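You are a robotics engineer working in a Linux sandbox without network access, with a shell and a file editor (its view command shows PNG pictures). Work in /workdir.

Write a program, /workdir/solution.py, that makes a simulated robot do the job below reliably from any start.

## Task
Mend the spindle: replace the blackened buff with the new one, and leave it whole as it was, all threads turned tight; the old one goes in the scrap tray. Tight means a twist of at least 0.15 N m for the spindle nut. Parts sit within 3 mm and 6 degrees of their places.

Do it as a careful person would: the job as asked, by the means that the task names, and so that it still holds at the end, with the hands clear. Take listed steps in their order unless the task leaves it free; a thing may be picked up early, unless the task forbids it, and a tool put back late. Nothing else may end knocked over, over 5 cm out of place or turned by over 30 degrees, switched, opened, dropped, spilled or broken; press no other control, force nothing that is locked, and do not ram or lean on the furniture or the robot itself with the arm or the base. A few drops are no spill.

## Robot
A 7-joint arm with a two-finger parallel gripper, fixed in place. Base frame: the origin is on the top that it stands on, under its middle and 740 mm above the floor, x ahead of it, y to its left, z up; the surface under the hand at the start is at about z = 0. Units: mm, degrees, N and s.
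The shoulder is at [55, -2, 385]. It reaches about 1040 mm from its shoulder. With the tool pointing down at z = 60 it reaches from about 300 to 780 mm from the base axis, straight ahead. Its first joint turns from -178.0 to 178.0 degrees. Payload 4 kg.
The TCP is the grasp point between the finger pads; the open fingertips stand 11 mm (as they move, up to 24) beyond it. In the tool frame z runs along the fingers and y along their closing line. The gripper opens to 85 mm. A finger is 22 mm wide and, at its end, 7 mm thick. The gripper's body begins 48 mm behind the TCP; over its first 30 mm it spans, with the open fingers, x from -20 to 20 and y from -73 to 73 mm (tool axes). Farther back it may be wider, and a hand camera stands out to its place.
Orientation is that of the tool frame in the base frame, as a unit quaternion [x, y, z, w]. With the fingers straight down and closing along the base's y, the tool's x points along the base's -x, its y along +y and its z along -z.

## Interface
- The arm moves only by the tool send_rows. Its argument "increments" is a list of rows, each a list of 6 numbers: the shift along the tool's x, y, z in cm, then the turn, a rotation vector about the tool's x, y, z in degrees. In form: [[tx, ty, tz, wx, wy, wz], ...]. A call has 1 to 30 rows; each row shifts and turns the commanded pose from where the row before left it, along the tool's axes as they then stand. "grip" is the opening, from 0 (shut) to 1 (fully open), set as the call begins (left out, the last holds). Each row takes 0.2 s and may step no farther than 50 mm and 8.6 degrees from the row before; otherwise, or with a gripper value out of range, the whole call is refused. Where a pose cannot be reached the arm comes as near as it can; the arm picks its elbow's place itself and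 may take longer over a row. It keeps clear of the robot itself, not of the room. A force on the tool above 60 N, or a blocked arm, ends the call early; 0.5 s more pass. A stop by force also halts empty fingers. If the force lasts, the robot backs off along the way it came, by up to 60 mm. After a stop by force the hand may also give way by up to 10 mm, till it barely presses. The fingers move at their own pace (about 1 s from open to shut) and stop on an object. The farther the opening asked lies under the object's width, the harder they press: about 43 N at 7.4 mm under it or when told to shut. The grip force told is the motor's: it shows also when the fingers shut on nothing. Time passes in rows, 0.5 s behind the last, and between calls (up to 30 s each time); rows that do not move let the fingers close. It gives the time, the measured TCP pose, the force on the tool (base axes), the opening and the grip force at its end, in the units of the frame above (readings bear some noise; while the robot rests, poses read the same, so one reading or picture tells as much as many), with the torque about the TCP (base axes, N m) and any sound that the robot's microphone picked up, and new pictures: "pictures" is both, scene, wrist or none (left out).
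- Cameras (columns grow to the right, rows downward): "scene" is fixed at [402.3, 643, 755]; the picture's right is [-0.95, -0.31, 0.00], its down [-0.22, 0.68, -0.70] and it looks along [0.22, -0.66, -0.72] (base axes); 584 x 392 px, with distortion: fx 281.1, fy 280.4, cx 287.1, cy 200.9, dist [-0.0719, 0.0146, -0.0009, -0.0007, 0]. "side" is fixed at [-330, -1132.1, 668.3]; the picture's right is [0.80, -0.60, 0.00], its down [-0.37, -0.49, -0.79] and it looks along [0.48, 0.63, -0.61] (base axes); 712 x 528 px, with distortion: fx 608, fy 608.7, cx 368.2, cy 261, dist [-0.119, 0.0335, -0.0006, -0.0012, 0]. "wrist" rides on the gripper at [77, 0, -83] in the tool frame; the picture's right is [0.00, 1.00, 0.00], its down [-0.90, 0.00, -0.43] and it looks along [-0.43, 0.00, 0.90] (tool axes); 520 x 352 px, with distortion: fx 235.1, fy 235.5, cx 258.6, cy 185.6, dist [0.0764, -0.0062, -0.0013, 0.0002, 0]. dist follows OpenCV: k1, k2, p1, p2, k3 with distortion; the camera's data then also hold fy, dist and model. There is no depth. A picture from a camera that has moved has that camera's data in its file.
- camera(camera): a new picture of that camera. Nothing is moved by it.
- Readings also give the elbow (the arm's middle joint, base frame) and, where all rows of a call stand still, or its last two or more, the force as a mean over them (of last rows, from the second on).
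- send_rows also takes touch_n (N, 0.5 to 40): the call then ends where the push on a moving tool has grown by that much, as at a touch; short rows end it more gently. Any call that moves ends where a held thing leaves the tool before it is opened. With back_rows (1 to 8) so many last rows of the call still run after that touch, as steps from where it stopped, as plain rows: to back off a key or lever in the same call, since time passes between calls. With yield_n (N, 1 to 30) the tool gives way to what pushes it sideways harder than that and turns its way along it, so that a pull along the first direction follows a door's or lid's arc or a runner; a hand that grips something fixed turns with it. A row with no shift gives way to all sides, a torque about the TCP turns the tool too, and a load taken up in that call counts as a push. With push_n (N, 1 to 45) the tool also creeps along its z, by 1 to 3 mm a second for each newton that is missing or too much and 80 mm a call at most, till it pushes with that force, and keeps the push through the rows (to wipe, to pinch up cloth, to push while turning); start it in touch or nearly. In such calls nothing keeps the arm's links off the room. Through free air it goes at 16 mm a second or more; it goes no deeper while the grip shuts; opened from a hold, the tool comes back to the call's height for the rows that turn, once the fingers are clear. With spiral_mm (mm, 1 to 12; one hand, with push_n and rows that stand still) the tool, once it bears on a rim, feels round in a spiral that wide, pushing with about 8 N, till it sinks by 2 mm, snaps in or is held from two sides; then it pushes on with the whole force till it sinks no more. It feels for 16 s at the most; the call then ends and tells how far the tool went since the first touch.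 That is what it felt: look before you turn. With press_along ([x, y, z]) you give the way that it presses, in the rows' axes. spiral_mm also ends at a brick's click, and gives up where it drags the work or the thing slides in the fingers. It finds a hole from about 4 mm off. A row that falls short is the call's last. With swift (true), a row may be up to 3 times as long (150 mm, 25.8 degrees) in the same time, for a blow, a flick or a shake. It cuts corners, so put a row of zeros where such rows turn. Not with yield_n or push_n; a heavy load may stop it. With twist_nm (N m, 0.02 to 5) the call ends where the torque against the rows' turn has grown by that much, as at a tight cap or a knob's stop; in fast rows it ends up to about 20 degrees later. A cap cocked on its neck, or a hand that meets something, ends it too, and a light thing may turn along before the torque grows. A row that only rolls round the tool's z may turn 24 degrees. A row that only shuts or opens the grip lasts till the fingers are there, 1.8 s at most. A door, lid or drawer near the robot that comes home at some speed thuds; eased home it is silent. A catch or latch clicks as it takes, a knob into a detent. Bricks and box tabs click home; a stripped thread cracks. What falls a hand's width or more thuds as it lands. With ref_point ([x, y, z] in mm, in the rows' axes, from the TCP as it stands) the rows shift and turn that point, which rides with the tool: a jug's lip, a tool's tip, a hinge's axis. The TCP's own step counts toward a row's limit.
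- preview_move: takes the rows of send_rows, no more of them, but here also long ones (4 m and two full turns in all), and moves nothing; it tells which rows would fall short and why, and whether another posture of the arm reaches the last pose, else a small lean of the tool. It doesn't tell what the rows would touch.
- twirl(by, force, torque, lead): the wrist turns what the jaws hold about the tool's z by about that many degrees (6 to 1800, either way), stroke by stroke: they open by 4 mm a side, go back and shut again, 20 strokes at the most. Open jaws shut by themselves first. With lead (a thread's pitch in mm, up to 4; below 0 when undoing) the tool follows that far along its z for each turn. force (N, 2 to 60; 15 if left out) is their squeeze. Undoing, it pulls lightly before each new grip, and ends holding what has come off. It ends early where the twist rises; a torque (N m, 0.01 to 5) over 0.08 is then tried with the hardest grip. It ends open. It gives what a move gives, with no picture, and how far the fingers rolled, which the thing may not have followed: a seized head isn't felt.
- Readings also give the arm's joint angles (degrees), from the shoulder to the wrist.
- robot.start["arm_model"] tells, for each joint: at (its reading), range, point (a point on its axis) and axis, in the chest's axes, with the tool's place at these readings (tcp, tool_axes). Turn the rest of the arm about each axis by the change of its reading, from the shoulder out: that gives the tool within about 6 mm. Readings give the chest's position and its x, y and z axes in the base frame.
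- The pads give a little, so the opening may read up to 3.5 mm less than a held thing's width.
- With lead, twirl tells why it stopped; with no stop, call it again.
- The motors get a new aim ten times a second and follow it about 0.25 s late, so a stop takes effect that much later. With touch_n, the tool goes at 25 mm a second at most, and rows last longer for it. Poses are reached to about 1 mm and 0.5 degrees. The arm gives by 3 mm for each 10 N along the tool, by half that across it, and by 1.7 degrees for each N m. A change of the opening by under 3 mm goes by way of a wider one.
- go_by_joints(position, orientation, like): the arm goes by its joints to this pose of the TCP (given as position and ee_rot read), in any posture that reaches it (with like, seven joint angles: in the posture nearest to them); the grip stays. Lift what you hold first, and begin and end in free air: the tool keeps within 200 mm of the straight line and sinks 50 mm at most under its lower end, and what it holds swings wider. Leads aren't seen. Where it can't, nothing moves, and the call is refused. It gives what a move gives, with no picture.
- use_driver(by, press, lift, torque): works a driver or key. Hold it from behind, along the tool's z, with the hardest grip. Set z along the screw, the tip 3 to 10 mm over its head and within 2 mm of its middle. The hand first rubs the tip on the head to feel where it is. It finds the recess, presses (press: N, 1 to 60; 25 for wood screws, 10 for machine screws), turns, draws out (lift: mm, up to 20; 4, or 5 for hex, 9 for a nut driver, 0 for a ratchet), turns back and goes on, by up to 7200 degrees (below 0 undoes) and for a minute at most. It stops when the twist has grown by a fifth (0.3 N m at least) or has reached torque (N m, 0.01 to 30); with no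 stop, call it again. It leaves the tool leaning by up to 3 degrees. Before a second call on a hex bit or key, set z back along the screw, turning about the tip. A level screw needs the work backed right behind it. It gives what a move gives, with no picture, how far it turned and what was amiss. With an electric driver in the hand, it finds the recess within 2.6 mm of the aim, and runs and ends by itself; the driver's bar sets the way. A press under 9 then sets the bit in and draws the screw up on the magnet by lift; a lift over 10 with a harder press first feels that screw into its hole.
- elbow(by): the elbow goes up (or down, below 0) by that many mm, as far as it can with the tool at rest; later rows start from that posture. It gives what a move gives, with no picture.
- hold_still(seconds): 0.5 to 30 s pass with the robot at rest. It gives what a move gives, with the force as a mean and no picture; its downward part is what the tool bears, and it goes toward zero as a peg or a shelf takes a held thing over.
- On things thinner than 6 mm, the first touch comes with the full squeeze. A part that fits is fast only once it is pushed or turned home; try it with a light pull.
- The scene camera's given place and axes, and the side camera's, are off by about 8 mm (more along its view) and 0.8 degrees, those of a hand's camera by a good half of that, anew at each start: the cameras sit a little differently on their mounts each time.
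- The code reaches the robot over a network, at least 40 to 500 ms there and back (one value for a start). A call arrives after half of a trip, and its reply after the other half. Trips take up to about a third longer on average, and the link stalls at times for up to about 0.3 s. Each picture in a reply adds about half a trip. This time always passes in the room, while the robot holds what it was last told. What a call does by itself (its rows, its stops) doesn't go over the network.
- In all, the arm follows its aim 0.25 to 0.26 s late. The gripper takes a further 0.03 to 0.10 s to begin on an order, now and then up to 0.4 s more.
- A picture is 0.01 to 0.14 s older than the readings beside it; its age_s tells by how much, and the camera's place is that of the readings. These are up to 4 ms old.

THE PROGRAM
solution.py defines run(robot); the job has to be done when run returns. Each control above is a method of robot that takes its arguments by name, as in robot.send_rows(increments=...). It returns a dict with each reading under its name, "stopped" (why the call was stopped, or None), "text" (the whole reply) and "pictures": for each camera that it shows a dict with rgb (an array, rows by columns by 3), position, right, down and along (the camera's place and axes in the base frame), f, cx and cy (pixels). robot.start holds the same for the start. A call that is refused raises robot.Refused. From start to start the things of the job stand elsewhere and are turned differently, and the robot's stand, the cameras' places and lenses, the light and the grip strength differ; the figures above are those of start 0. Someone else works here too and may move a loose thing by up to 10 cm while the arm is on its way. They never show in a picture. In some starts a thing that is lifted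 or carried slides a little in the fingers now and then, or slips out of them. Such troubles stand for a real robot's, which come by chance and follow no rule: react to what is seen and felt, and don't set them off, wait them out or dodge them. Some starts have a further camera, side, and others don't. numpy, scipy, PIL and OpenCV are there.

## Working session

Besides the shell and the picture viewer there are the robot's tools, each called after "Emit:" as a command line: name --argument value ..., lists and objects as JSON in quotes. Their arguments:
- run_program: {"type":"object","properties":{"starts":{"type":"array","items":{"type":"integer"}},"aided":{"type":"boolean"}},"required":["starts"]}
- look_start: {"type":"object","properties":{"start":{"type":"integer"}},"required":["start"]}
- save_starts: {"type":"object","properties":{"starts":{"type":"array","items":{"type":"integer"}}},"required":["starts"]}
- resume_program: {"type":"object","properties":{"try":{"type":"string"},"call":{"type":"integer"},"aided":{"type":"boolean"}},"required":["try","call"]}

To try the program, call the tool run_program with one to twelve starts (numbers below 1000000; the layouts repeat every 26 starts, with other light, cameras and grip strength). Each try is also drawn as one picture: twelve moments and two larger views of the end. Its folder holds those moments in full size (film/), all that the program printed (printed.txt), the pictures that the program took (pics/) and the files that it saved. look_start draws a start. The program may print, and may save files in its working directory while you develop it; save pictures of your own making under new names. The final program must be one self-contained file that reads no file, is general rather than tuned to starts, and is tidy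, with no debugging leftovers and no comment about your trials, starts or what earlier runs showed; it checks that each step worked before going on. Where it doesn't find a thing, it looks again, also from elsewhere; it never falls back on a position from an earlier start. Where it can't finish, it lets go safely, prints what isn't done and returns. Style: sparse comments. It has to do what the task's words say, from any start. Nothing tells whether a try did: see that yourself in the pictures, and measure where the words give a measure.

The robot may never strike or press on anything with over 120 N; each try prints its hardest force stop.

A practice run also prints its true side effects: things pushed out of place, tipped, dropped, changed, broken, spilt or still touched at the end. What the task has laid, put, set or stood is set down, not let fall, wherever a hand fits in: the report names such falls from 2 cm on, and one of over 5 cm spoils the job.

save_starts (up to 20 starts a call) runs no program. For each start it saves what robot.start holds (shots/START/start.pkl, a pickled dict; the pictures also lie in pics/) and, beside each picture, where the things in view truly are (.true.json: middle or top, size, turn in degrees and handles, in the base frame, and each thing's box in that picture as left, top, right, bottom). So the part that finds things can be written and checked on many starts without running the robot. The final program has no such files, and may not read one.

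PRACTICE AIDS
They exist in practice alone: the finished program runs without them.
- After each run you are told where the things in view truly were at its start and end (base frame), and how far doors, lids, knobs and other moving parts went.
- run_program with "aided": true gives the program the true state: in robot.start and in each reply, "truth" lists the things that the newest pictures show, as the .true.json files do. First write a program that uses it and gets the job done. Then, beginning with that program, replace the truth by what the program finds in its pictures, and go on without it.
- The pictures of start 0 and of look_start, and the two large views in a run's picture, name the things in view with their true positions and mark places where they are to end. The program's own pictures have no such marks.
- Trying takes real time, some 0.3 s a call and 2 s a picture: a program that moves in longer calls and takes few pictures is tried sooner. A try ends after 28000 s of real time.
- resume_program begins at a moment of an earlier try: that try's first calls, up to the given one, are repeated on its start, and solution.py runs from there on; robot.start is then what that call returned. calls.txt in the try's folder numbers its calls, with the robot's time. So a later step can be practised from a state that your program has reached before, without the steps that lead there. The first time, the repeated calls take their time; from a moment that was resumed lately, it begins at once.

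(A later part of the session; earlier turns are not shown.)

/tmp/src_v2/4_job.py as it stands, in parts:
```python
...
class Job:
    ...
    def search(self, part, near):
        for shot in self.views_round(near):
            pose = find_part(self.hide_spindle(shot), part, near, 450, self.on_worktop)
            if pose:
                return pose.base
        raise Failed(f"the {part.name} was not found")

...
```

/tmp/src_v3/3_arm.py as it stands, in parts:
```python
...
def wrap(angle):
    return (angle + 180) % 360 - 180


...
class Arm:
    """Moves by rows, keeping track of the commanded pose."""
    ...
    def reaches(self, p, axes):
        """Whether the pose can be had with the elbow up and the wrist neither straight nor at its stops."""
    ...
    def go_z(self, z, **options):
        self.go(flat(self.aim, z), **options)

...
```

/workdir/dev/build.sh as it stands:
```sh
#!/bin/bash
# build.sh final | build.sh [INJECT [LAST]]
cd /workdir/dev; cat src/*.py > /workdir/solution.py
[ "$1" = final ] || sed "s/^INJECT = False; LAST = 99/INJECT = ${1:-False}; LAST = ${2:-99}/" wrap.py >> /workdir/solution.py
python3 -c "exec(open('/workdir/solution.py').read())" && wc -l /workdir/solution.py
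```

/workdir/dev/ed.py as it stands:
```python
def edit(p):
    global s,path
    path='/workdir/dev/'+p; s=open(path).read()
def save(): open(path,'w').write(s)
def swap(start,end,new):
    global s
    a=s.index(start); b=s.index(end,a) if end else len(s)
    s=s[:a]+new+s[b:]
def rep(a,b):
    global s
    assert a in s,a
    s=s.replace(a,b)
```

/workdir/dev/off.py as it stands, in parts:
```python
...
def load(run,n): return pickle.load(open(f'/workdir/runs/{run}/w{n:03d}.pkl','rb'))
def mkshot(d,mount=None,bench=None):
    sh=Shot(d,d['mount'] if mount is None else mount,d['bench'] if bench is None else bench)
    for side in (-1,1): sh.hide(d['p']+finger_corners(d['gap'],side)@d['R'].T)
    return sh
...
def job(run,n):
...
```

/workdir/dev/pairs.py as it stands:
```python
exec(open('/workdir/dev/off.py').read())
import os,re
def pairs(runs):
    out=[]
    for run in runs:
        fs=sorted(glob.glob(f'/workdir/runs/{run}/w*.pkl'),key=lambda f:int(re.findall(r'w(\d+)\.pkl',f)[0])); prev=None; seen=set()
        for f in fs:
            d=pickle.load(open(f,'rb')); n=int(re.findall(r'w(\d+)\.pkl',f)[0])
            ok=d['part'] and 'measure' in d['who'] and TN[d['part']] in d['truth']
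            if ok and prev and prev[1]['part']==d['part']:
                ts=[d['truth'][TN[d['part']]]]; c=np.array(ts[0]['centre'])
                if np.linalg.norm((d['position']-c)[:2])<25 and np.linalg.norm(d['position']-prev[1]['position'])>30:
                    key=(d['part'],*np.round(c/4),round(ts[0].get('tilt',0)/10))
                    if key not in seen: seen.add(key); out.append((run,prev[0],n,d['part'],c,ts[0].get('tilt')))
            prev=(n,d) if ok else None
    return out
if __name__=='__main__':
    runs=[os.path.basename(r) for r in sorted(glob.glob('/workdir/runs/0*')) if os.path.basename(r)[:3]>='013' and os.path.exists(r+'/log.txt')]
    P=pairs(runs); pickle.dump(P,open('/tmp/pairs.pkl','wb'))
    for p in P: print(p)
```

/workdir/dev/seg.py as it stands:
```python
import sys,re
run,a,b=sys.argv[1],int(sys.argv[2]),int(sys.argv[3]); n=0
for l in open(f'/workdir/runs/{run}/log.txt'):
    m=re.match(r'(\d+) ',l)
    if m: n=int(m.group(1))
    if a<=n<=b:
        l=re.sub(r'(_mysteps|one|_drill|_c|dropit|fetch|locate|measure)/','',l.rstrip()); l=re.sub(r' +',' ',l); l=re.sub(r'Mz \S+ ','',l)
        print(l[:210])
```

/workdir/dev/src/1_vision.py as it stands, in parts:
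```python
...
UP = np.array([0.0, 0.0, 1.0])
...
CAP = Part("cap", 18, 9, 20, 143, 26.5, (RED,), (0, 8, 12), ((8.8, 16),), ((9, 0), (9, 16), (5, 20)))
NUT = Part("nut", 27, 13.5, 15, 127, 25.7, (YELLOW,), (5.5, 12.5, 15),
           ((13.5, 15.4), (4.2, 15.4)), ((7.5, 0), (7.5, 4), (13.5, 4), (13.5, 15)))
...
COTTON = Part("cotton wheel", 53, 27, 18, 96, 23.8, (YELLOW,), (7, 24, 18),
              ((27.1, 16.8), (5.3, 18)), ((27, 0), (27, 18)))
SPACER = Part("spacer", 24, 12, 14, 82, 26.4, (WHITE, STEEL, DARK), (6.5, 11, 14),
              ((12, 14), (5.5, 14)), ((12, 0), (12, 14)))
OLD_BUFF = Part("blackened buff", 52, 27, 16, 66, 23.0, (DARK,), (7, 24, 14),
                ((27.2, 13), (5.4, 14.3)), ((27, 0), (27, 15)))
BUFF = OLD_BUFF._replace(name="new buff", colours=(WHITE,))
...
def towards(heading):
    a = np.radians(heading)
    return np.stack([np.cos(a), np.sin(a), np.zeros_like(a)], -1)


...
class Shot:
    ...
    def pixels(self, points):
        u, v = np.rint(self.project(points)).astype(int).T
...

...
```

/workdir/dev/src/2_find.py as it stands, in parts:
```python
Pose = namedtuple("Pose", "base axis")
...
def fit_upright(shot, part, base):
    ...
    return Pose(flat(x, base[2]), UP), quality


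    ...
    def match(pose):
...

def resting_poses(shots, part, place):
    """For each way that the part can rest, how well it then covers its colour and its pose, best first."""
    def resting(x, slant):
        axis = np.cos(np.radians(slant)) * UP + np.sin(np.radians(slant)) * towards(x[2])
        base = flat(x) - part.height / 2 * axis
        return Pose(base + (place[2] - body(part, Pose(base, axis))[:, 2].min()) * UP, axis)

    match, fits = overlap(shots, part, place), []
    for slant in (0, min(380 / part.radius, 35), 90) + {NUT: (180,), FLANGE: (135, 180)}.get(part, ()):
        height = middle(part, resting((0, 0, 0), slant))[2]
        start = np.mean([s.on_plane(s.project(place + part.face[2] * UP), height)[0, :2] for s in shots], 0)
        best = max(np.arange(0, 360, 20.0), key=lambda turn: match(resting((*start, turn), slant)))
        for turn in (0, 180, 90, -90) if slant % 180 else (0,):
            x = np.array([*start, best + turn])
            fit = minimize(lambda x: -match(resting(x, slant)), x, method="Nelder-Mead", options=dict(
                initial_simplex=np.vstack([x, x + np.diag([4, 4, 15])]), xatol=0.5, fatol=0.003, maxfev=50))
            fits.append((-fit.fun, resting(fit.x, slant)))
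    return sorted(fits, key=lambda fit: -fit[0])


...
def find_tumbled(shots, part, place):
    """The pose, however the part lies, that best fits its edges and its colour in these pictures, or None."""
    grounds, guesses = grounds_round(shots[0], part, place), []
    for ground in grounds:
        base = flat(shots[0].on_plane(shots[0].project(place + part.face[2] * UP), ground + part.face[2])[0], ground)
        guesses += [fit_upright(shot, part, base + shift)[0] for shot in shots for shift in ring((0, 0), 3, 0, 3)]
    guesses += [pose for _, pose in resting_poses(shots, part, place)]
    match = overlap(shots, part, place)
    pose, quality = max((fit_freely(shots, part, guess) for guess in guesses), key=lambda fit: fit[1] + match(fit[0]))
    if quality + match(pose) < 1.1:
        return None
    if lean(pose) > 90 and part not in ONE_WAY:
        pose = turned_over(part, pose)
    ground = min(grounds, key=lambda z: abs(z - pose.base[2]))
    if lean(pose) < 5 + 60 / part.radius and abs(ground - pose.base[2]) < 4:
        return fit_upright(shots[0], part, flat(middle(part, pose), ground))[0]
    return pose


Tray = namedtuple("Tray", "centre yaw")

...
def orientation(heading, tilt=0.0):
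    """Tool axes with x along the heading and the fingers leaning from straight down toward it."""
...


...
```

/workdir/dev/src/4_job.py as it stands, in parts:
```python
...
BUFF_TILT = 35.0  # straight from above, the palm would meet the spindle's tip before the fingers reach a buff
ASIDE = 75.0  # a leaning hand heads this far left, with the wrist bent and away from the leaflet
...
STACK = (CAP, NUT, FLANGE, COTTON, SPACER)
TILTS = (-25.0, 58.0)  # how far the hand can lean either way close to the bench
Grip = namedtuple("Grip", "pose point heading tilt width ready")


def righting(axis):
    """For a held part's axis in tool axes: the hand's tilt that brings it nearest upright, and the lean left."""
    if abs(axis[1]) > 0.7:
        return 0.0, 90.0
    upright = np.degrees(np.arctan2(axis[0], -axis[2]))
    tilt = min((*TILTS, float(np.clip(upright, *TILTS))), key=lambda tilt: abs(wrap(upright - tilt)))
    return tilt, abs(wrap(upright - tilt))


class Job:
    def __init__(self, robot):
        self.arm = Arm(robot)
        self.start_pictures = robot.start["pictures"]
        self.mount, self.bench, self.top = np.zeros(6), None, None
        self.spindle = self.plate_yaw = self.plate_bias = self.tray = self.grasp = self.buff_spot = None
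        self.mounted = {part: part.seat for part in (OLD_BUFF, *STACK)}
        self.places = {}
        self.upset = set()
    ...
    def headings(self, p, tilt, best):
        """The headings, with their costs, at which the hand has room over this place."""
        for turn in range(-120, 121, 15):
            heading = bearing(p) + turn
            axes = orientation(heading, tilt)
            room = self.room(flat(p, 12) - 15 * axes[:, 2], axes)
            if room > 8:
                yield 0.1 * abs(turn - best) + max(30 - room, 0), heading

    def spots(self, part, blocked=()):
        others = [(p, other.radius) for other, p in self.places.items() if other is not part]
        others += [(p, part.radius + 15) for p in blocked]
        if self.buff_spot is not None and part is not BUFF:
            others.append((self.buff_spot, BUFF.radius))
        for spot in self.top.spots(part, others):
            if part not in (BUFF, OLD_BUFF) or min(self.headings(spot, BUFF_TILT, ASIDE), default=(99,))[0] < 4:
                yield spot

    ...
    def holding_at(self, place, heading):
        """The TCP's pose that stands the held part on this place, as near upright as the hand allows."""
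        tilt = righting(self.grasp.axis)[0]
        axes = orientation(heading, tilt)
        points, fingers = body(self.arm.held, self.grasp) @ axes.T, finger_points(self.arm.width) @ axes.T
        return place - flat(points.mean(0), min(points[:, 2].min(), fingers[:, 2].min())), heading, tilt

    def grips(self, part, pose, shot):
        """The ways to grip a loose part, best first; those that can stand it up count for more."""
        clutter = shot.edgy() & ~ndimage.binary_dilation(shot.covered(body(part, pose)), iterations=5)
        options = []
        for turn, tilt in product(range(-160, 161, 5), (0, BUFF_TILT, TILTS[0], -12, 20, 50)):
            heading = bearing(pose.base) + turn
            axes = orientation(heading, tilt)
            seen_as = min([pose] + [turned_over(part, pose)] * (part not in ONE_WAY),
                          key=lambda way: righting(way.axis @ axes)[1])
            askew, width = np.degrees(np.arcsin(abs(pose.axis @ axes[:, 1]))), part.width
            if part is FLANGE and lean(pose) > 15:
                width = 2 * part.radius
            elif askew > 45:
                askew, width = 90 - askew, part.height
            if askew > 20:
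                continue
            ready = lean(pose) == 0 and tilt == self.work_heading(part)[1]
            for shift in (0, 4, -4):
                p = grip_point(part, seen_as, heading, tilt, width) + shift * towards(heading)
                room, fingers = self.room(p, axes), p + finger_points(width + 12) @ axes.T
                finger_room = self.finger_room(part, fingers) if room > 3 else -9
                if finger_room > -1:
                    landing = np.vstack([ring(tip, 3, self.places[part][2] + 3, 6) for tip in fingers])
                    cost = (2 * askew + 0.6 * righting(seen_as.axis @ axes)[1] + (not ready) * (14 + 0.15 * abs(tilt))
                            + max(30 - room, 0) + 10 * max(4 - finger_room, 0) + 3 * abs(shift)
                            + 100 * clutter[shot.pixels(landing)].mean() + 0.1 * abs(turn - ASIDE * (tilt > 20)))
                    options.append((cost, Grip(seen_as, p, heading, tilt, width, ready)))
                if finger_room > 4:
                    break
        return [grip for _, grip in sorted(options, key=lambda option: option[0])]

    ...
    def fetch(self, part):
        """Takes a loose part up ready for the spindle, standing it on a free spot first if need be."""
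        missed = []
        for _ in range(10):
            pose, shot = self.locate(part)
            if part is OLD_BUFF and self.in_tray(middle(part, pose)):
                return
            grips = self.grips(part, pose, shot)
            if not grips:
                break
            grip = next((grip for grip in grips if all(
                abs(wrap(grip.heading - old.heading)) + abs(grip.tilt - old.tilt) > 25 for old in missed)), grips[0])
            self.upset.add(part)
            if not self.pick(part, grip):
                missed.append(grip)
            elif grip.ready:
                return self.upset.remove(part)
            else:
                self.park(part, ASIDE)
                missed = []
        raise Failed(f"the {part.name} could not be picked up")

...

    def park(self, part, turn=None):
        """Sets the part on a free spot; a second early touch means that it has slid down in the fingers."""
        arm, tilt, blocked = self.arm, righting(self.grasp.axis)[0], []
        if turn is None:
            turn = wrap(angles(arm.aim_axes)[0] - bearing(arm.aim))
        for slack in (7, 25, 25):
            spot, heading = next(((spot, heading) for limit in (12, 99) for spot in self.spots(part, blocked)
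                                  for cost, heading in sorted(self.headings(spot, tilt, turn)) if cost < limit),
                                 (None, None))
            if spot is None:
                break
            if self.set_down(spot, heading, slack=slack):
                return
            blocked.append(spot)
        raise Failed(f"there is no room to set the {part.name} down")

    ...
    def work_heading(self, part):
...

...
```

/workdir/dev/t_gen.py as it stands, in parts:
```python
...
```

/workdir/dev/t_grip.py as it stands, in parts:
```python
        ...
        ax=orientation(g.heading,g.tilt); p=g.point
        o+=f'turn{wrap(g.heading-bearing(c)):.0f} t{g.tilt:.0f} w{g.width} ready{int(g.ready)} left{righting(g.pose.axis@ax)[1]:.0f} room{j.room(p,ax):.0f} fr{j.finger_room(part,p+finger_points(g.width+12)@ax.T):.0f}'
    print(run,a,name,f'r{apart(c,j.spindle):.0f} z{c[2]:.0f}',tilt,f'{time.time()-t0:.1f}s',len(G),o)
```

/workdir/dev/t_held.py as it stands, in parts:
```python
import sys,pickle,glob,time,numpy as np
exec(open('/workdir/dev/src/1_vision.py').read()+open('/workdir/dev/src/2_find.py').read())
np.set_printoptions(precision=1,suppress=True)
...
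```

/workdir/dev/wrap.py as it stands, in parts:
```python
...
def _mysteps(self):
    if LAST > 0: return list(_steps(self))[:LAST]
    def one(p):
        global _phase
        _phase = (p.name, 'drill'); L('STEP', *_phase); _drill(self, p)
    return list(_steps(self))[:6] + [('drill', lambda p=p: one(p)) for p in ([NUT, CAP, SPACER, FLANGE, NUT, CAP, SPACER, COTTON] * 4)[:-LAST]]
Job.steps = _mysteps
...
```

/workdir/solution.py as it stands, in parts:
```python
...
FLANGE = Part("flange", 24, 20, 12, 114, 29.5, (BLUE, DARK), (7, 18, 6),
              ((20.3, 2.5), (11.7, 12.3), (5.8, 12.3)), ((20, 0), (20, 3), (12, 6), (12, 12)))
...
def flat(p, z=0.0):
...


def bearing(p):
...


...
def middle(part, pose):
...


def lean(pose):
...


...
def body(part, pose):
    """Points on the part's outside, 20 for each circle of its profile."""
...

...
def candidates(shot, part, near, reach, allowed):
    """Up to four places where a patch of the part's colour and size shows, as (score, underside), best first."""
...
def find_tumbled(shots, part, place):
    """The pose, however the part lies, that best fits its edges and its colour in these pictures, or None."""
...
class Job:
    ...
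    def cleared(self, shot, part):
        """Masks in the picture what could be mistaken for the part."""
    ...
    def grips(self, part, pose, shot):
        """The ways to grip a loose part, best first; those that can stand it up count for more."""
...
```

View /tmp/a.png

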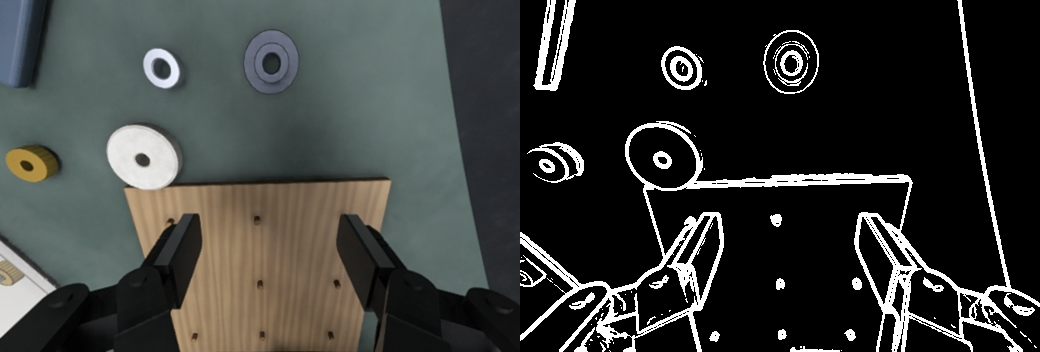

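```bash
cd /workdir; cat > /tmp/q.py <<'E'
exec(open('/workdir/dev/off.py').read())
j,d,s1=job('016_start2',340); s2=mkshot(load('016_start2',341)); part=FLANGE
shots=[j.cleared(s,part) for s in (s1,s2)]; near=j.places[part]; print(near)
found=candidates(s1,part,near,130,j.on_worktop); print(found)
pose=find_tumbled(shots,part,found[0][1]); print(pose, lean(pose))
j.places[part]=flat(middle(part,pose),body(part,pose)[:,2].min())
print([(round(g.heading-bearing(pose.base)),g.tilt,g.ready) for g in j.grips(part,pose,s2)[:6]])
E
python3 /tmp/q.py; grep -n "def grips" -A32 runs/016_start2/solution.py | diff - <(grep -n "def grips" -A32 solution.py) && echo same
```

```text
[393.36 308.17   0.  ]
[(np.float32(0.99731183), array([392.34, 307.16,   0.  ]))]
Pose(base=array([393.4 , 307.08,   0.  ]), axis=array([0., 0., 1.])) 0.0
[(0, 0, True), (-5, 0, True), (5, 0, True), (-10, 0, True), (10, 0, True), (-15, 0, True)]
same
```

```bash
cd /workdir; cat >> /tmp/q.py <<'E'
import os
for k in sorted(os.listdir('/workdir/shots'),key=int)[:26]:
    class R2: start=pickle.load(open(f'/workdir/shots/{k}/start.pkl','rb'))
    a=Arm(R2); print(k,a.shoulder,round(a.upper),round(a.fore),round(a.hand),a.reaches(np.array([393,307,29.5]),orientation(38)),end=' | ')
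E
python3 /tmp/q.py | tail -1
```

```text
0 [ 54.7   -1.38 384.8 ] 421 314 310 True | 1 [ 63.8   -3.59 384.9 ] 421 314 310 False | 2 [ 65.    -2.09 384.9 ] 421 314 310 False | 3 [ 55.7    3.02 385.1 ] 421 314 310 False | 4 [ 54.8   -1.48 384.7 ] 421 314 310 True | 5 [ 54.7   -0.78 384.8 ] 421 314 310 True | 6 [ 54.6   -0.58 384.6 ] 421 314 310 True | 7 [ 65.5   -0.09 384.7 ] 421 314 310 False | 8 [ 54.5    0.42 384.9 ] 421 314 310 True | 9 [ 55.1   2.7 384.8] 421 314 310 False | 10 [ 58.1   -4.89 384.9 ] 421 314 310 True | 11 [ 55.2    2.32 384.8 ] 421 314 310 False | 12 [ 55.8    3.22 385.  ] 421 314 310 False | 13 [ 55.4    2.82 384.7 ] 421 314 310 False | 14 [ 55.2   -2.78 384.7 ] 421 314 310 True | 15 [ 54.6   -0.28 384.6 ] 421 315 310 True | 16 [ 65.4   -0.99 384.7 ] 421 314 310 False | 17 [ 55.5   3.  384.7] 421 314 310 False | 18 [ 65.5    0.21 384.8 ] 421 314 310 False | 19 [ 65.3    0.61 384.9 ] 421 314 310 False | 20 [ 54.8   -1.68 384.9 ] 421 315 310 True | 21 [ 65.4    0.61 384.8 ] 421 314 310 False | 22 [ 56.    -3.58 384.8 ] 421 314 310 True | 23 [ 54.7   -0.38 384.7 ] 421 314 310 True | 24 [ 63.    -4.29 384.9 ] 421 314 310 False | 25 [ 54.6   -0.78 384.9 ] 421 314 310 True | 
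```

```bash
cd /workdir; cat > /tmp/p4.py <<'E'
exec(open('/workdir/dev/ed.py').read())
edit('src/2_find.py')
swap('def resting_poses(','    match, fits = overlap','''def resting(part, place, slant, heading):
    """The pose with its middle over the place, its lowest point at that height, leaning toward the heading."""
    axis = np.cos(np.radians(slant)) * UP + np.sin(np.radians(slant)) * towards(heading)
    base = flat(place) - part.height / 2 * axis
    return Pose(base + (place[2] - body(part, Pose(base, axis))[:, 2].min()) * UP, axis)


def resting_poses(shots, part, place):
    """For each way that the part can rest, how well it then covers its colour and its pose, best first."""
    def pose(x):
        return resting(part, flat(x, place[2]), slant, x[2])

''')
rep("middle(part, resting((0, 0, 0), slant))[2]","middle(part, pose(np.zeros(3)))[2]")
rep("match(resting((*start, turn), slant))","match(pose((*start, turn)))")
rep("-match(resting(x, slant))","-match(pose(x))")
rep("resting(fit.x, slant)","pose(fit.x)")
swap('''    ground = min(grounds, key=lambda z: abs(z - pose.base[2]))''','''Tray = namedtuple''','''    slant = 90 * round(lean(pose) / 90)
    settled = min((resting(part, flat(middle(part, pose), z), slant, bearing(pose.axis)) for z in grounds),
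                  key=lambda other: abs(middle(part, other) - middle(part, pose))[2])
    if (abs(lean(pose) - slant) > (22 if len(grounds) == 1 else 5 + 60 / part.radius)
            or abs(middle(part, settled) - middle(part, pose))[2] > 4.5):
        return pose
    return settled if slant else fit_upright(shots[0], part, settled.base)[0]


''')
save()
edit('src/4_job.py')
swap('TILTS = (','class Job','''Grip = namedtuple("Grip", "pose point heading tilt width ready")


def tilt_range(part):
    """How far the hand leans either way over the bench; the flange cannot lie on its side and goes over at once."""
    return (-40.0, 72.0) if part is FLANGE else (-25.0, 58.0)


def righting(part, axis):
    """For a held part's axis in tool axes: the hand's tilt that brings it nearest upright, and the lean left."""
    if abs(axis[1]) > 0.7:
        return 0.0, 90.0
    upright, ends = np.degrees(np.arctan2(axis[0], -axis[2])), tilt_range(part)
    tilt = min((*ends, float(np.clip(upright, *ends))), key=lambda tilt: abs(wrap(upright - tilt)))
    return tilt, abs(wrap(upright - tilt))


''')
rep("tilt = righting(self.grasp.axis)[0]\n        axes","tilt = righting(self.arm.held, self.grasp.axis)[0]\n        axes")
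rep("(0, BUFF_TILT, TILTS[0], -12, 20, 50)","(0, BUFF_TILT, -12, 20, 50, -25, tilt_range(part)[0])")
rep("righting(way.axis @ axes)","righting(part, way.axis @ axes)")
rep("righting(seen_as.axis @ axes)","righting(part, seen_as.axis @ axes)")
rep("flat(p, 12) - 15 * axes[:, 2]","flat(p, 2) - 15 * axes[:, 2]")
rep('''            if part not in (BUFF, OLD_BUFF) or min(self.headings(spot, BUFF_TILT, ASIDE), default=(99,))[0] < 4:
''','''            if any(cost < 4 + 8 * (tilt == 0) for cost, _ in self.headings(spot, tilt, ASIDE * (tilt > 0))):
''')
rep('''        for spot in self.top.spots(part, others):
''','''        tilt = self.work_heading(part)[1]
        for spot in self.top.spots(part, others):
''')
rep('''        missed = []
        for _ in range(10):''','''        missed, unfit = [], []
        for _ in range(10):''')
rep('''                self.park(part, ASIDE)
                missed = []''','''                missed, unfit = [], unfit + [pose.base] * (lean(pose) == 0)
                self.park(part, ASIDE, unfit)''')
rep('''    def park(self, part, turn=None):''','''    def park(self, part, turn=None, blocked=()):''')
rep('''        arm, tilt, blocked = self.arm, righting(self.grasp.axis)[0], []''','''        arm, tilt = self.arm, righting(part, self.grasp.axis)[0]''')
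rep("            blocked.append(spot)\n","            blocked = [*blocked, spot]\n")
rep('''        self.upset.add(part)
        if part in self.places:''','''        self.upset.add(part)
        arm.go_z(max(arm.aim[2], 90) + 2)
        if part in self.places:''')
save()
edit('wrap.py')
rep("righting(self.grasp.axis)","righting(part, self.grasp.axis)")
save()
E
python3 /tmp/p4.py; sed -i 's/righting(g.pose.axis@ax)/righting(part,g.pose.axis@ax)/' dev/t_grip.py; python3 dev/pairs.py | wc -l; (python3 dev/t_gen.py 0 2 > /tmp/g0 & python3 dev/t_gen.py 1 2 > /tmp/g1; wait); sort /tmp/g0 /tmp/g1 | awk '{print}' | python3 -c "
import sys,re,numpy as np
n=0
for l in sys.stdin:
    m=re.search(r'(\S+) \S+s (\d+) \[(.*)\]',l)
    if not m: print(l,end=''); continue
    t,e,v=float(m.group(1)),float(m.group(2)),np.array(m.group(3).split(),float)
    if not any(k in l for k in ('nut','cap','flange')): t=min(t,180-t)
    if abs(t-e)>4 or np.abs(v).max()>1.6: print(l,end='')
    else: n+=1
print(n,'good')"
```

```text
96
013_start21 163 blackened buff 27.0 90 7.2s 87 [0.85 0.6  9.  ]
014_start17 128 nut 14.0 90 6.1s 90 [ 0.57  2.79 -0.5 ]
014_start17 371 flange 22.0 0 7.5s None
014_start2 283 cotton wheel no candidate
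014_start9 213 flange 6.0 180 7.1s 172 [-0.15 -0.02  0.64]
016_start17 307 nut 11.0 42 4.5s 40 [-0.72 -1.09  1.61]
016_start2 198 spacer 23.0 180 5.4s 16 [-0.4  -1.67  0.32]
016_start2 229 flange no candidate
016_start2 486 nut no candidate
016_start2 601 cotton wheel 17.0 20 3.5s 13 [-0.02  1.   -0.63]
016_start7 193 cap no candidate
016_start7 251 spacer 23.0 0 5.5s 14 [-1.88 -0.82 -4.08]
84 good
```

```bash
cd /workdir; python3 - <<'E'
exec(open('/workdir/dev/ed.py').read())
edit('wrap.py')
rep("for p in ([NUT, CAP, SPACER, FLANGE, NUT, CAP, SPACER, COTTON] * 4)[:-LAST]]","for p in ([FLANGE, FLANGE, FLANGE, CAP] * 2 if LAST == -50 else ([NUT, CAP, SPACER, FLANGE, NUT, CAP, SPACER, COTTON] * 4)[:-LAST])]")
save()
E
dev/build.sh False -50
```

```text
1441 /workdir/solution.py
```

Emit:
run_program --starts '[12,22]' --aided true

```text
start 12: the program ran to its end; ended at 429 s after 150 calls; force stops 1, the hardest at 78 N; side effects: clamp flange is still touched; picture: runs/017_start12/film.png
truly, at the start (base frame, mm): spindle stand middle [21.0, -544.0, 77.0], turned -143.0 degrees; green abrasive wheel middle [21.0, -544.0, 46.0], turned -143.0 degrees; buff middle [184.0, -465.0, 8.0], turned 165.0 degrees; stitched cotton wheel middle [21.0, -544.0, 105.0], turned -143.0 degrees; clamp flange middle [21.0, -544.0, 120.0], turned -143.0 degrees; spindle nut middle [21.0, -544.0, 134.0], turned -143.0 degrees; tip cap middle [21.0, -544.0, 153.0], turned -143.0 degrees; blackened buff middle [21.0, -544.0, 74.0], turned -143.0 degrees; worn tray top [79.0, -792.0, 4.0], turned -88.0 degrees
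truly, at the end (base frame, mm): spindle stand middle [21.0, -544.0, 77.0], turned -143.0 degrees; green abrasive wheel middle [21.0, -544.0, 46.0], turned -143.0 degrees; wheel spacer middle [21.0, -544.0, 59.0], turned -143.0 degrees; buff middle [184.0, -465.0, 8.0], turned 165.0 degrees; wheel spacer middle [108.0, -460.0, 7.0], turned -131.0 degrees; stitched cotton wheel middle [-59.0, -448.0, 9.0], turned 132.0 degrees; clamp flange middle [-37.0, -493.0, 79.0], turned -141.0 degrees; spindle nut middle [153.0, -573.0, 8.0], turned 13.0 degrees; tip cap middle [-6.0, -677.0, 10.0], turned -145.0 degrees; blackened buff middle [21.0, -544.0, 74.0], turned -143.0 degrees; worn tray top [79.0, -792.0, 4.0], turned -88.0 degrees; spares board middle [112.0, -280.0, 9.0], turned -94.0 degrees; scrap tray middle [79.0, -792.0, 15.0], turned -88.0 degrees
tion.py", line 1427, in one
    _phase = (p.name, 'drill'); L('STEP', *_phase); _drill(self, p)
                                                    ~~~~~~^^^^^^^^^
  File "solution.py", line 1419, in _drill
    try: _carry(self, part, dropit)
         ~~~~~~^^^^^^^^^^^^^^^^^^^^
  File "solution.py", line 1281, in carry
    self.fetch(part)
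    ~~~~~~~~~~^^^^^^
  File "solution.py", line 1034, in fetch
    missed, unfit = [], unfit + [pose.base] * (lean(pose) == 0)
                                ~~~~~~~~~~~~^~~~~~~~~~~~~~~~~~~
TypeError: can't multiply sequence by non-int of type 'numpy.bool'

start 22: the program ran to its end; ended at 376 s after 136 calls; force stops 0; side effects: clamp flange is still touched; picture: runs/017_start22/film.png
truly, at the start (base frame, mm): spindle stand middle [81.0, -555.0, 77.0], turned -107.0 degrees; green abrasive wheel middle [81.0, -555.0, 46.0], turned -107.0 degrees; buff middle [208.0, -471.0, 8.0], turned 2.0 degrees; stitched cotton wheel middle [81.0, -555.0, 105.0], turned -107.0 degrees; clamp flange middle [81.0, -555.0, 120.0], turned -107.0 degrees; spindle nut middle [81.0, -555.0, 134.0], turned -107.0 degrees; tip cap middle [81.0, -555.0, 153.0], turned -107.0 degrees; blackened buff middle [81.0, -555.0, 74.0], turned -107.0 degrees; worn tray top [19.0, -754.0, 4.0], turned -73.0 degrees; spindle leaflet middle [406.0, -573.0, 133.0], turned -89.0 degrees; spares board middle [36.0, -277.0, 9.0], turned -78.0 degrees
truly, at the end (base frame, mm): spindle stand middle [81.0, -555.0, 77.0], turned -107.0 degrees; green abrasive wheel middle [81.0, -555.0, 46.0], turned -107.0 degrees; wheel spacer middle [81.0, -555.0, 59.0], turned -107.0 degrees; buff middle [208.0, -471.0, 8.0], turned 2.0 degrees; wheel spacer middle [216.0, -543.0, 7.0], turned -93.0 degrees; stitched cotton wheel middle [-51.0, -539.0, 9.0], turned -121.0 degrees; clamp flange middle [164.0, -623.0, 69.0], turned -75.0 degrees; spindle nut middle [-19.0, -462.0, 8.0], turned 5.0 degrees; tip cap middle [125.0, -684.0, 10.0], turned -106.0 degrees; blackened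 buff middle [81.0, -555.0, 74.0], turned -107.0 degrees; worn tray top [19.0, -754.0, 4.0], turned -73.0 degrees; scrap tray middle [19.0, -754.0, 15.0], turned -73.0 degrees; spindle leaflet middle [406.0, -573.0, 133.0], turned -89.0 degrees; spares board middle [36.0, -277.0, 9.0], turned -78.0 degrees
tion.py", line 1427, in one
    _phase = (p.name, 'drill'); L('STEP', *_phase); _drill(self, p)
                                                    ~~~~~~^^^^^^^^^
  File "solution.py", line 1419, in _drill
    try: _carry(self, part, dropit)
         ~~~~~~^^^^^^^^^^^^^^^^^^^^
  File "solution.py", line 1281, in carry
    self.fetch(part)
    ~~~~~~~~~~^^^^^^
  File "solution.py", line 1034, in fetch
    missed, unfit = [], unfit + [pose.base] * (lean(pose) == 0)
                                ~~~~~~~~~~~~^~~~~~~~~~~~~~~~~~~
TypeError: can't multiply sequence by non-int of type 'numpy.bool'
```

```bash
cd /workdir; python3 dev/lg2.py 017_start12 017_start22; grep -n "" runs/017_start12/log.txt | grep -i "force on the tool [^c]\|block\|60" | grep -v "changed by" | grep -i "the " | cut -c1-250; python3 dev/seg.py 017_start12 126 150 | cut -c1-190
```

```text
== 017_start12 
flange drill@128: pick@137+ DROP (-58,51,14)t28 pick@150+ TypeError: can't multiply sequence by non-int of type 'numpy.bool'
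== 017_start22 
flange drill@111: pick@121+ DROP (84,-67,6)t180 pick@136+ TypeError: can't multiply sequence by non-int of type 'numpy.bool'
42:12 40.0 survey/locate/measure/close_view/look/travel/go 5 {'grip': 70} [ 528.  -360.   182.1] h-34 t3 F [-0.9  0.6  2.1] Mz 0.03 g 75.5 q [-31  26  56 -13] the force on the tool passed its l  
126 378.9 park/set_down/go 13 {'touch_n': 3} [ 107.8 -458.7 25.3] h-77 t0 F [-0.6 -0.8 -0.2] g 22.5 q [-7 15 22 -5] the force on the tool changed by a
127 380.2 park/set_down/let_go/set_gap 1 {'grip': 36} [ 107.9 -458.7 25.3] h-77 t0 F [-0. 0.1 -0.2] g 35.9 q [-7 15 22 -5]
 TRUE wheel spacer [108.0, -460.0, 7.0] 0
128 381.4 park/set_down/go_z/go 2 [ 106.9 -459.1 91.1] h-77 t0 F [ 0.7 -1.3 0.1] g 35.9 q [-9 13 30 -4]
 # set_down () -> True
STEP flange drill
129 383.7 close_view/look/travel/go 7 {'grip': 70} [ 172.9 -643.1 110.4] h-75 t0 F [ 0.2 -0.5 0.4] g 69.9 q [-11 11 62 0]
 # find_upright (flange) -> ([ 172.37 -645.11 0. ] [0. 0. 1.])
130 385.8 pick/travel/go 1 {'grip': 36} [ 172.1 -644.6 90.3] h-75 t0 F [-0.3 0. 0.3] g 35.8 q [-11 11 60 0]
131 386.8 pick/travel/go 1 {'grip': 36} [ 172.1 -643.4 64.8] h-75 t0 F [-0.7 0.5 -0.1] g 35.8 q [-10 11 57 0]
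132 388.2 pick/go_exactly/go 3 [ 171.6 -643.8 60. ] h-75 t0 F [ 0. -0.2 -0.3] g 35.8 q [-10 11 57 0]
133 389.7 pick/go_exactly/go 3 [ 171.8 -644.3 59.8] h-75 t0 F [-0.2 -0.1 0.1] g 35.8 q [-10 11 57 0]
134 391.1 pick/go_exactly/go 3 [ 171.6 -645.2 59. ] h-75 t0 F [ 0. 0.1 -0.3] g 35.8 q [-10 11 57 -1]
135 393.3 pick/go 7 {'touch_n': 4} [ 172.7 -645.3 29.1] h-75 t0 F [0. 0.1 0.7] g 35.8 q [-9 11 55 -1]
136 394.8 pick/close_on/set_gap 1 {'grip': 14} [ 172.7 -645.5 29.6] h-75 t0 F [-0.1 0. -0.1] g 23.0 q [-9 11 55 -1]
137 396.4 pick/go_z/go 4 [ 173. -645. 90.8] h-75 t-0 F [ 0. 0.3 -1. ] g 23.0 q [-9 10 61 -1]
 HELD clamp flange [-1.1 0.6 23.8] 0
 # pick (flange) -> True
138 397.8 travel/go 3 [ 173. -646. 203.4] h-75 t-0 F [-0.3 0.8 -0.5] g 23.0 q [-11 10 73 0]
139 399.6 travel/go 5 [ -3.1 -523.6 204.4] h-88 t0 F [0.4 0.9 1. ] g 23.0 q [-10 8 54 3]
140 400.9 dropit 2 [ -32. -497.3 205.1] h-88 t-0 F [-0.2 -0.6 -0.3] g 23.0 q [-10 8 51 6]
INJECT flange 72
141 402.4 dropit 1 {'grip': 32} [ -48. -483.2 205.3] h-88 t-0 F [-0.4 0.1 -0.3] g 31.9 q [-10 8 50 8] thud
 TRUE clamp flange [-37.0, -493.0, 14.0] 28
142 403.4 recover/go_z/go 1 [ -47.9 -483.4 207.1] h-88 t-0 F [0.4 0.2 0. ] g 31.9 q [-10 8 50 8]
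143 405.3 close_view/look/travel/go 5 {'grip': 70} [ -48.1 -482.4 110.3] h264 t0 F [-0. -0.1 -0.5] g 69.9 q [-6 8 37 0]
 # find_upright (flange) -> None
144 407.5 close_view/look/travel/go 4 {'grip': 70} [ -37.5 -406.4 109.4] h264 t0 F [ 0.1 0.3 -0.4] g 69.9 q [-5 8 26 0]
 # find_tumbled (flange) -> ([ -35.57 -496.47 10.23] [-0.29 0.36 0.89])
145 420.1 pick/travel/go 18 {'grip': 52} [ -37.8 -492.7 89.5] h126 t0 F [ 0.4 0.8 -0.1] g 52.2 q [ 30 -37 42 -103]
146 421.1 pick/travel/go 1 {'grip': 52} [ -38.4 -492.6 60.7] h126 t0 F [ 0.7 -0.5 0. ] g 52.2 q [ 29 -39 39 -101]
147 422.6 pick/go_exactly/go 3 [ -37.8 -492.3 56.9] h126 t0 F [ 0.1 0.4 -0. ] g 52.2 q [ 28 -39 38 -101]
148 424.8 pick/go 7 {'touch_n': 4} [ -37.9 -492.6 25.3] h126 t0 F [ 0.9 -0.6 0.1] g 52.2 q [ 26 -41 35 -100]
149 426.8 pick/close_on/set_gap 1 {'grip': 30} [ -37.8 -492.7 25.8] h126 t0 F [-0.1 0.3 1.2] g 38.9 q [ 26 -41 35 -100]
150 428.4 pick/go_z/go 4 [ -37.1 -492.2 91.4] h126 t0 F [ 0.6 -0.2 0. ] g 38.9 q [ 31 -38 42 -102]
 HELD clamp flange [ 0.1 0.2 11.4] 28
 # pick (flange) -> True
Traceback (most recent call last):
 File "solution.py", line 1439, in run
 try: _run(_Spy(robot))
 ~~~~^^^^^^^^^^^^^
 File "solution.py", line 1313, in run
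 step()
 ~~~~^^
 File "solution.py", line 1428, in <lambda>
 return list(_steps(self))[:6] + [('drill', lambda p=p: one(p)) for p in ([FLANGE, FLANGE, FLANGE, CAP] * 2 if LAST == -50 else ([NUT, CAP, SPACER, FLANGE, NUT, CAP, SPACER, COTTON] * 4)[:-L
 ~~~^^^
 File "solution.py", line 1427, in one
 _phase = (p.name, 'drill'); L('STEP', *_phase); _drill(self, p)
 ~~~~~~^^^^^^^^^
 File "solution.py", line 1419, in _drill
 try: _carry(self, part, dropit)
 ~~~~~~^^^^^^^^^^^^^^^^^^^^
 File "solution.py", line 1281, in carry
 self.fetch(part)
 ~~~~~~~~~~^^^^^^
 File "solution.py", line 1034, in fetch
 missed, unfit = [], unfit + [pose.base] * (lean(pose) == 0)
 ~~~~~~~~~~~~^~~~~~~~~~~~~~~~~~~
TypeError: can't multiply sequence by non-int of type 'numpy.bool'
```

```bash
cd /workdir; python3 dev/seg.py 017_start12 0 26 | grep -v TRUE | cut -c1-190; grep TRUE runs/017_start12/log.txt | head -16 | tr -s ' ' | tr '\n' ';'; cat > /tmp/q.py <<'E'
exec(open('/workdir/dev/off.py').read())
import os
fs=[n for n in range(1,14) if os.path.exists(f'/workdir/runs/017_start12/w{n:03d}.pkl')]; print(fs)
ims=[load('017_start12',n)['rgb'][...,::-1] for n in fs][:9]
ims+=[ims[0]*0]*(9-len(ims))
cv2.imwrite('/tmp/a.png',np.vstack([np.hstack(ims[i:i+3]) for i in (0,3,6)]))
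E
python3 /tmp/q.py
```

```text
 # spot_spindle () -> (0.71 [ 6.68 -538.57 0. ])
 # spot_spindle () -> (0.00 None)
 # spot_spindle () -> (0.76 [ 21.34 -543.36 0. ])
1 3.8 survey/overviews/look/go 14 {'grip': 85} [ 18.5 -483. 369.1] h-88 t0 F [ 0.5 0. -0.1] g 85.2 q [-21 10 75 -1]
2 5.8 survey/overviews/look/go 5 [ 21.8 -561.7 350.1] h-88 t20 F [ 0.3 -0.7 -0.1] g 85.2 q [-21 10 47 -1]
 # spot_spindle () -> (1.00 [ 17.97 -544.89 0. ])
 # spot_spindle () -> (0.72 [ 16.85 -541.99 0. ])
3 7.5 survey/go 3 [ 17.1 -544.1 260.6] h-88 t-0 F [ 0. -0.6 -0.1] g 85.2 q [-18 13 64 -3]
4 11.4 survey/look/go 15 [ 18.4 -544.6 205.3] h12 t-0 F [ 0.1 -0.1 0.2] g 85.2 q [-40 34 62 81]
5 15.1 survey/look/go 13 [ 17.8 -544.9 205. ] h-73 t0 F [-0. 0.2 0. ] g 85.2 q [-20 16 57 10]
6 18.7 survey/look/go 13 [ 17.9 -544.9 205.2] h202 t-0 F [-0.1 0. -0.2] g 85.2 q [ 2 -2 55 -62]
 # spot_spindle () -> (0.58 [ 18. -543.98 0. ])
 # calibrate () -> ([ 20.94 -544.55 0. ] 37.04 [-1.55 -1.51 3.35 0.07 -0.42 0.28] 0.98)
 # find_tray () -> ([ 78.63 -790.98 0. ] 2.39)
 # find_upright (new buff) -> None
 # find_upright (new buff) -> None
 # find_upright (new buff) -> None
 # find_upright (new buff) -> None
 # find_upright (new buff) -> None
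7 23.9 survey/close_view/look/travel/go 12 {'grip': 70} [ 14.1 -364.3 205.8] h-88 t0 F [-0.1 0.3 -0. ] g 70.5 q [-18 13 38 -4]
 # find_upright (new buff) -> None
8 25.9 survey/sightings/views_round/look/travel/go 5 {'grip': 85} [ 18.4 -417.7 300.5] h-88 t15 F [ 0.3 -0.1 0.2] g 85.4 q [-21 6 37 3]
9 30.1 survey/close_view/look/travel/go 11 {'grip': 70} [ 278.2 -655.9 206.3] h253 t-0 F [ 0.6 -0.4 0. ] g 70.6 q [-12 11 82 -39]
 # find_upright (new buff) -> None
10 33.1 survey/close_view/look/travel/go 9 {'grip': 70} [ 343. -371. 203.2] h253 t0 F [0.3 0.5 0.1] g 70.6 q [-14 11 47 -64]
 # find_upright (new buff) -> None
11 36.8 survey/close_view/look/travel/go 12 {'grip': 70} [ 454.8 -336.9 204.7] h-37 t-0 F [-0.4 0. 0.4] g 70.6 q [-30 25 56 -16]
 MOVED spindle leaflet [415.0, -508.0, 133.0] 0
 # find_upright (new buff) -> None
12 40.0 survey/close_view/look/travel/go 5 {'grip': 70} [ 528. -360. 182.1] h-34 t3 F [-0.9 0.6 2.1] g 75.5 q [-31 26 56 -13] the force on the tool passed its l
 MOVED spindle leaflet [522.0, -544.0, 133.0] 0
 # find_upright (new buff) -> None
13 42.9 survey/close_view/look/travel/go 6 {'grip': 70} [ 466.1 -310.8 99.8] h-33 t-1 F [-0.5 0. -0.4] g 70.2 q [-26 32 44 -21]
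 # find_tumbled (new buff) -> None
14 49.1 survey/close_view/look/travel/go 6 {'grip': 70} [ 333. -327. 100.9] h-24 t-1 F [-0.9 -0.3 -0.1] g 70.2 q [-27 38 34 -9]
 # find_upright (new buff) -> None
15 52.3 survey/sightings/views_round/look/travel/go 11 {'grip': 85} [ 12.9 -418. 296.3] h-7 t14 F [-1. -0.1 0.5] g 85.1 q [-65 24 61 70]
16 57.9 survey/sightings/views_round/look/travel/go 22 {'grip': 85} [ 14.1 -417.2 294.6] h203 t15 F [-0.1 0.3 0.3] g 85.1 q [-13 25 51 -89]
17 61.5 survey/sightings/views_round/look/travel/go 11 [ 24. -678.2 333.7] h-88 t15 F [-0.2 -0.2 0.4] g 85.1 q [-33 27 68 -8]
18 65.2 survey/sightings/views_round/look/travel/go 13 [ 24.5 -676.3 333.2] h-8 t14 F [0. 0.3 0.4] g 85.1 q [-50 30 98 80]
19 70.8 survey/sightings/views_round/look/travel/go 22 [ 24.7 -677.6 334.1] h203 t15 F [0.2 0.2 0.3] g 85.1 q [-12 24 86 -75]
20 75.1 survey/close_view/look/travel/go 14 {'grip': 70} [ 179.2 -465.1 101.7] h-68 t-0 F [ 0.3 0.1 -0.6] g 70.5 q [-34 42 43 -28]
 # find_upright (new buff) -> ([ 183.94 -465.87 0. ] [0. 0. 1.])
STEP cap park
21 76.9 take_off/arrive/look/travel/go 3 [ 180.3 -464. 197.7] h-68 t-0 F [0.1 0.3 0.3] g 70.5 q [-41 35 54 -22]
22 79.2 take_off/arrive/look/travel/go 7 [ 15.4 -542. 196.1] h-88 t-0 F [-0.2 -0.3 -0. ] g 70.5 q [-36 32 60 -17]
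 # fit_plate () -> ([ 20.95 -544.9 0. ] 37.14)
23 81.5 take_off/arrive/tidy_posture 0 {'by': 200} [ 15.8 -541.9 196.5] h-87 t-0 F [ 1. -0.3 -0.1] g 70.5 q [-11 10 55 0] ['row 1']
24 83.0 take_off/go 1 {'grip': 34} [ 21.1 -544.3 206. ] h-88 t0 F [0. 0.2 0.4] g 34.2 q [-11 9 56 -1]
25 84.5 take_off/go_exactly/go 3 [ 21. -544. 192.4] h-88 t0 F [-0. 0.3 -0.4] g 34.2 q [-11 9 54 -1]
26 86.3 take_off/go 5 {'touch_n': 5} [ 22.5 -545.6 171.8] h-88 t0 F [0.5 0.2 0.5] g 34.2 q [-10 10 52 -1]
 TRUE spindle stand [21.0, -544.0, 77.0] 0; TRUE green abrasive wheel [21.0, -544.0, 46.0] 0; TRUE buff [184.0, -465.0, 8.0] 0; TRUE stitched cotton wheel [21.0, -544.0, 105.0] 0; TRUE clamp flange [21.0, -544.0, 120.0] 0; TRUE spindle nut [21.0, -544.0, 134.0] 0; TRUE tip cap [21.0, -544.0, 153.0] 0; TRUE blackened buff [21.0, -544.0, 74.0] 0; TRUE worn tray [79.0, -792.0, 4.0] None; TRUE spares board [112.0, -280.0, 9.0] 0; TRUE scrap tray [79.0, -792.0, 15.0] 0; TRUE spindle leaflet [391.0, -514.0, 133.0] 0; TRUE polishing cloth [286.0, 46.0, 17.0] None; TRUE tip cap [-6.0, -677.0, 10.0] 0; TRUE spindle nut [153.0, -573.0, 8.0] 0; TRUE clamp flange [173.0, -644.0, 6.0] 0;[1, 2, 4, 5, 6, 7, 8, 9, 10, 11, 12, 13]
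```

View /tmp/a.png

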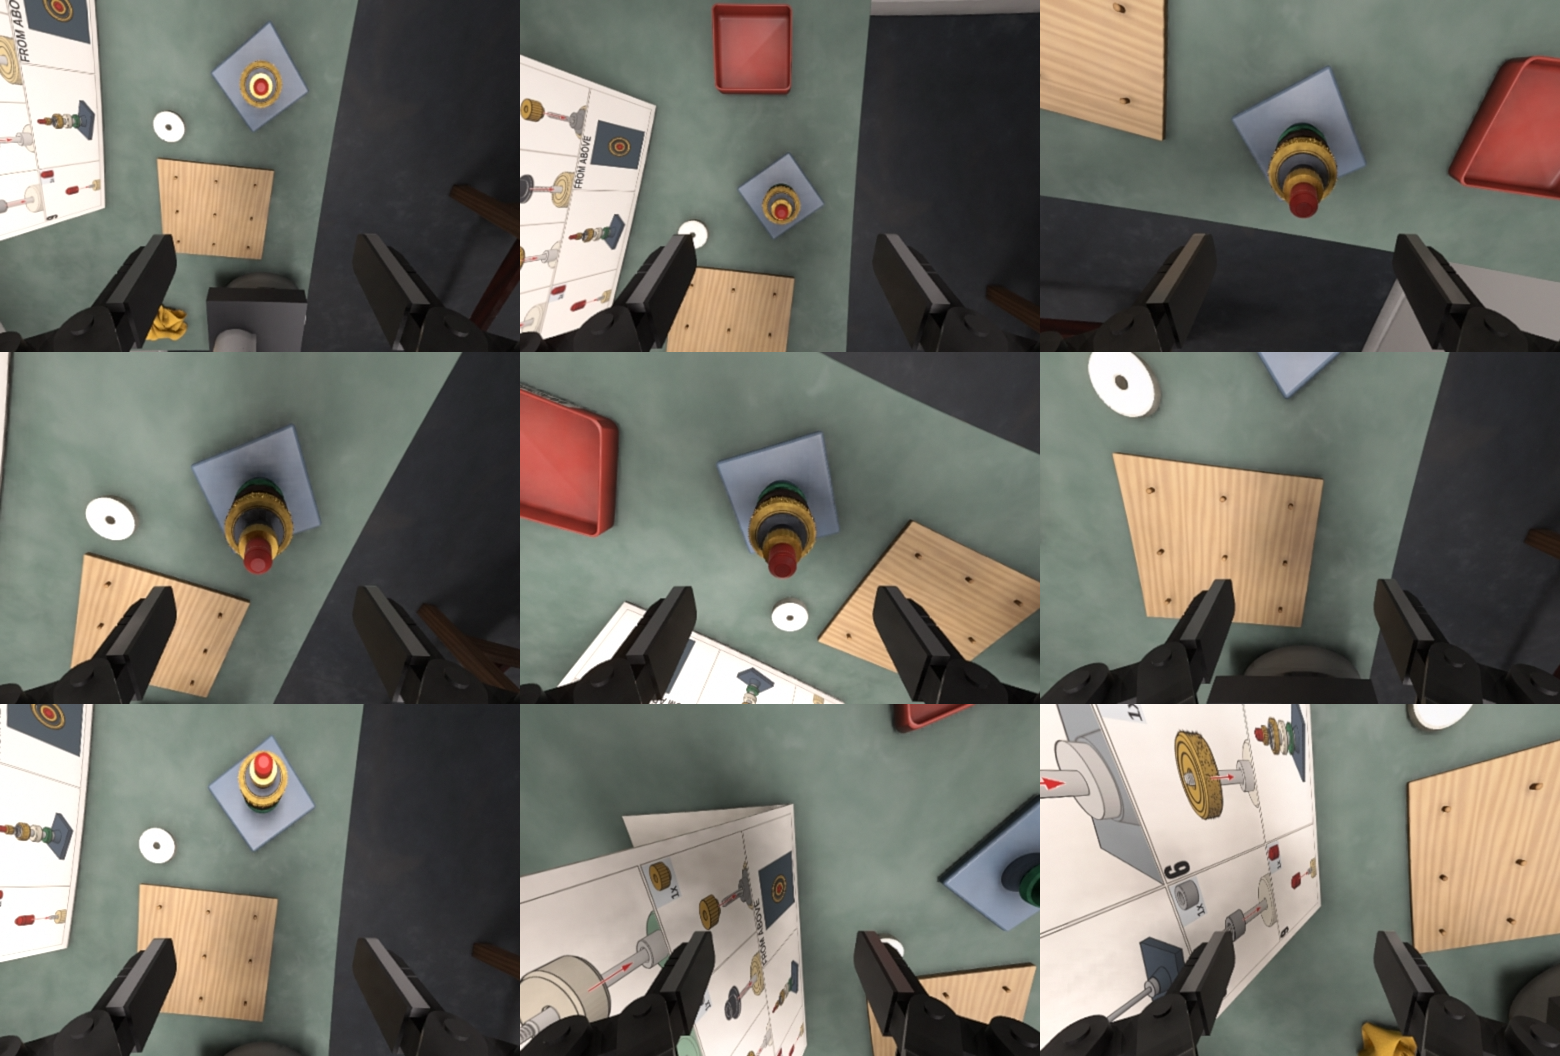

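```bash
cd /workdir; cat > /tmp/q.py <<'E'
exec(open('/workdir/dev/off.py').read())
COL=np.array([(60,140,60),(255,255,255),(0,255,255),(80,80,255),(200,120,60),(255,220,0),(255,0,0),(0,255,0),(0,0,0),(120,120,160),(255,0,255)],np.uint8)
j,d,s=job('017_start12',7)
ims=[]
for n in (1,2,5,6):
    d=load('017_start12',n); sh=mkshot(d,j.mount); ims.append(COL[sh.colour][...,::-1])
    v,u=sh.pixels(np.array([[184+15,-465,16.]])); print(d['rgb'][v,u],sh.tint[v,u],sh.bench,sh.colour[v,u])
im=np.dstack([j.top.bare*120,(j.top.from_tall<0)*255,(j.top.from_board<=0)*255]).astype(np.uint8)
cv2.imwrite('/tmp/a.png',np.hstack([np.vstack([np.hstack(ims[:2]),np.hstack(ims[2:])]),cv2.resize(im,(704,704),interpolation=0)]))
E
python3 /tmp/q.py
```

```text
[[255 255 255]] [[0.09 0.08]] [-0.09 -0.08] [2]
[[65 60 54]] [[0.15 0.01]] [-0.1  -0.08] [10]
[[255 255 255]] [[0.1  0.09]] [-0.09 -0.08] [2]
[[255 255 255]] [[0.1  0.08]] [-0.1  -0.08] [2]
```

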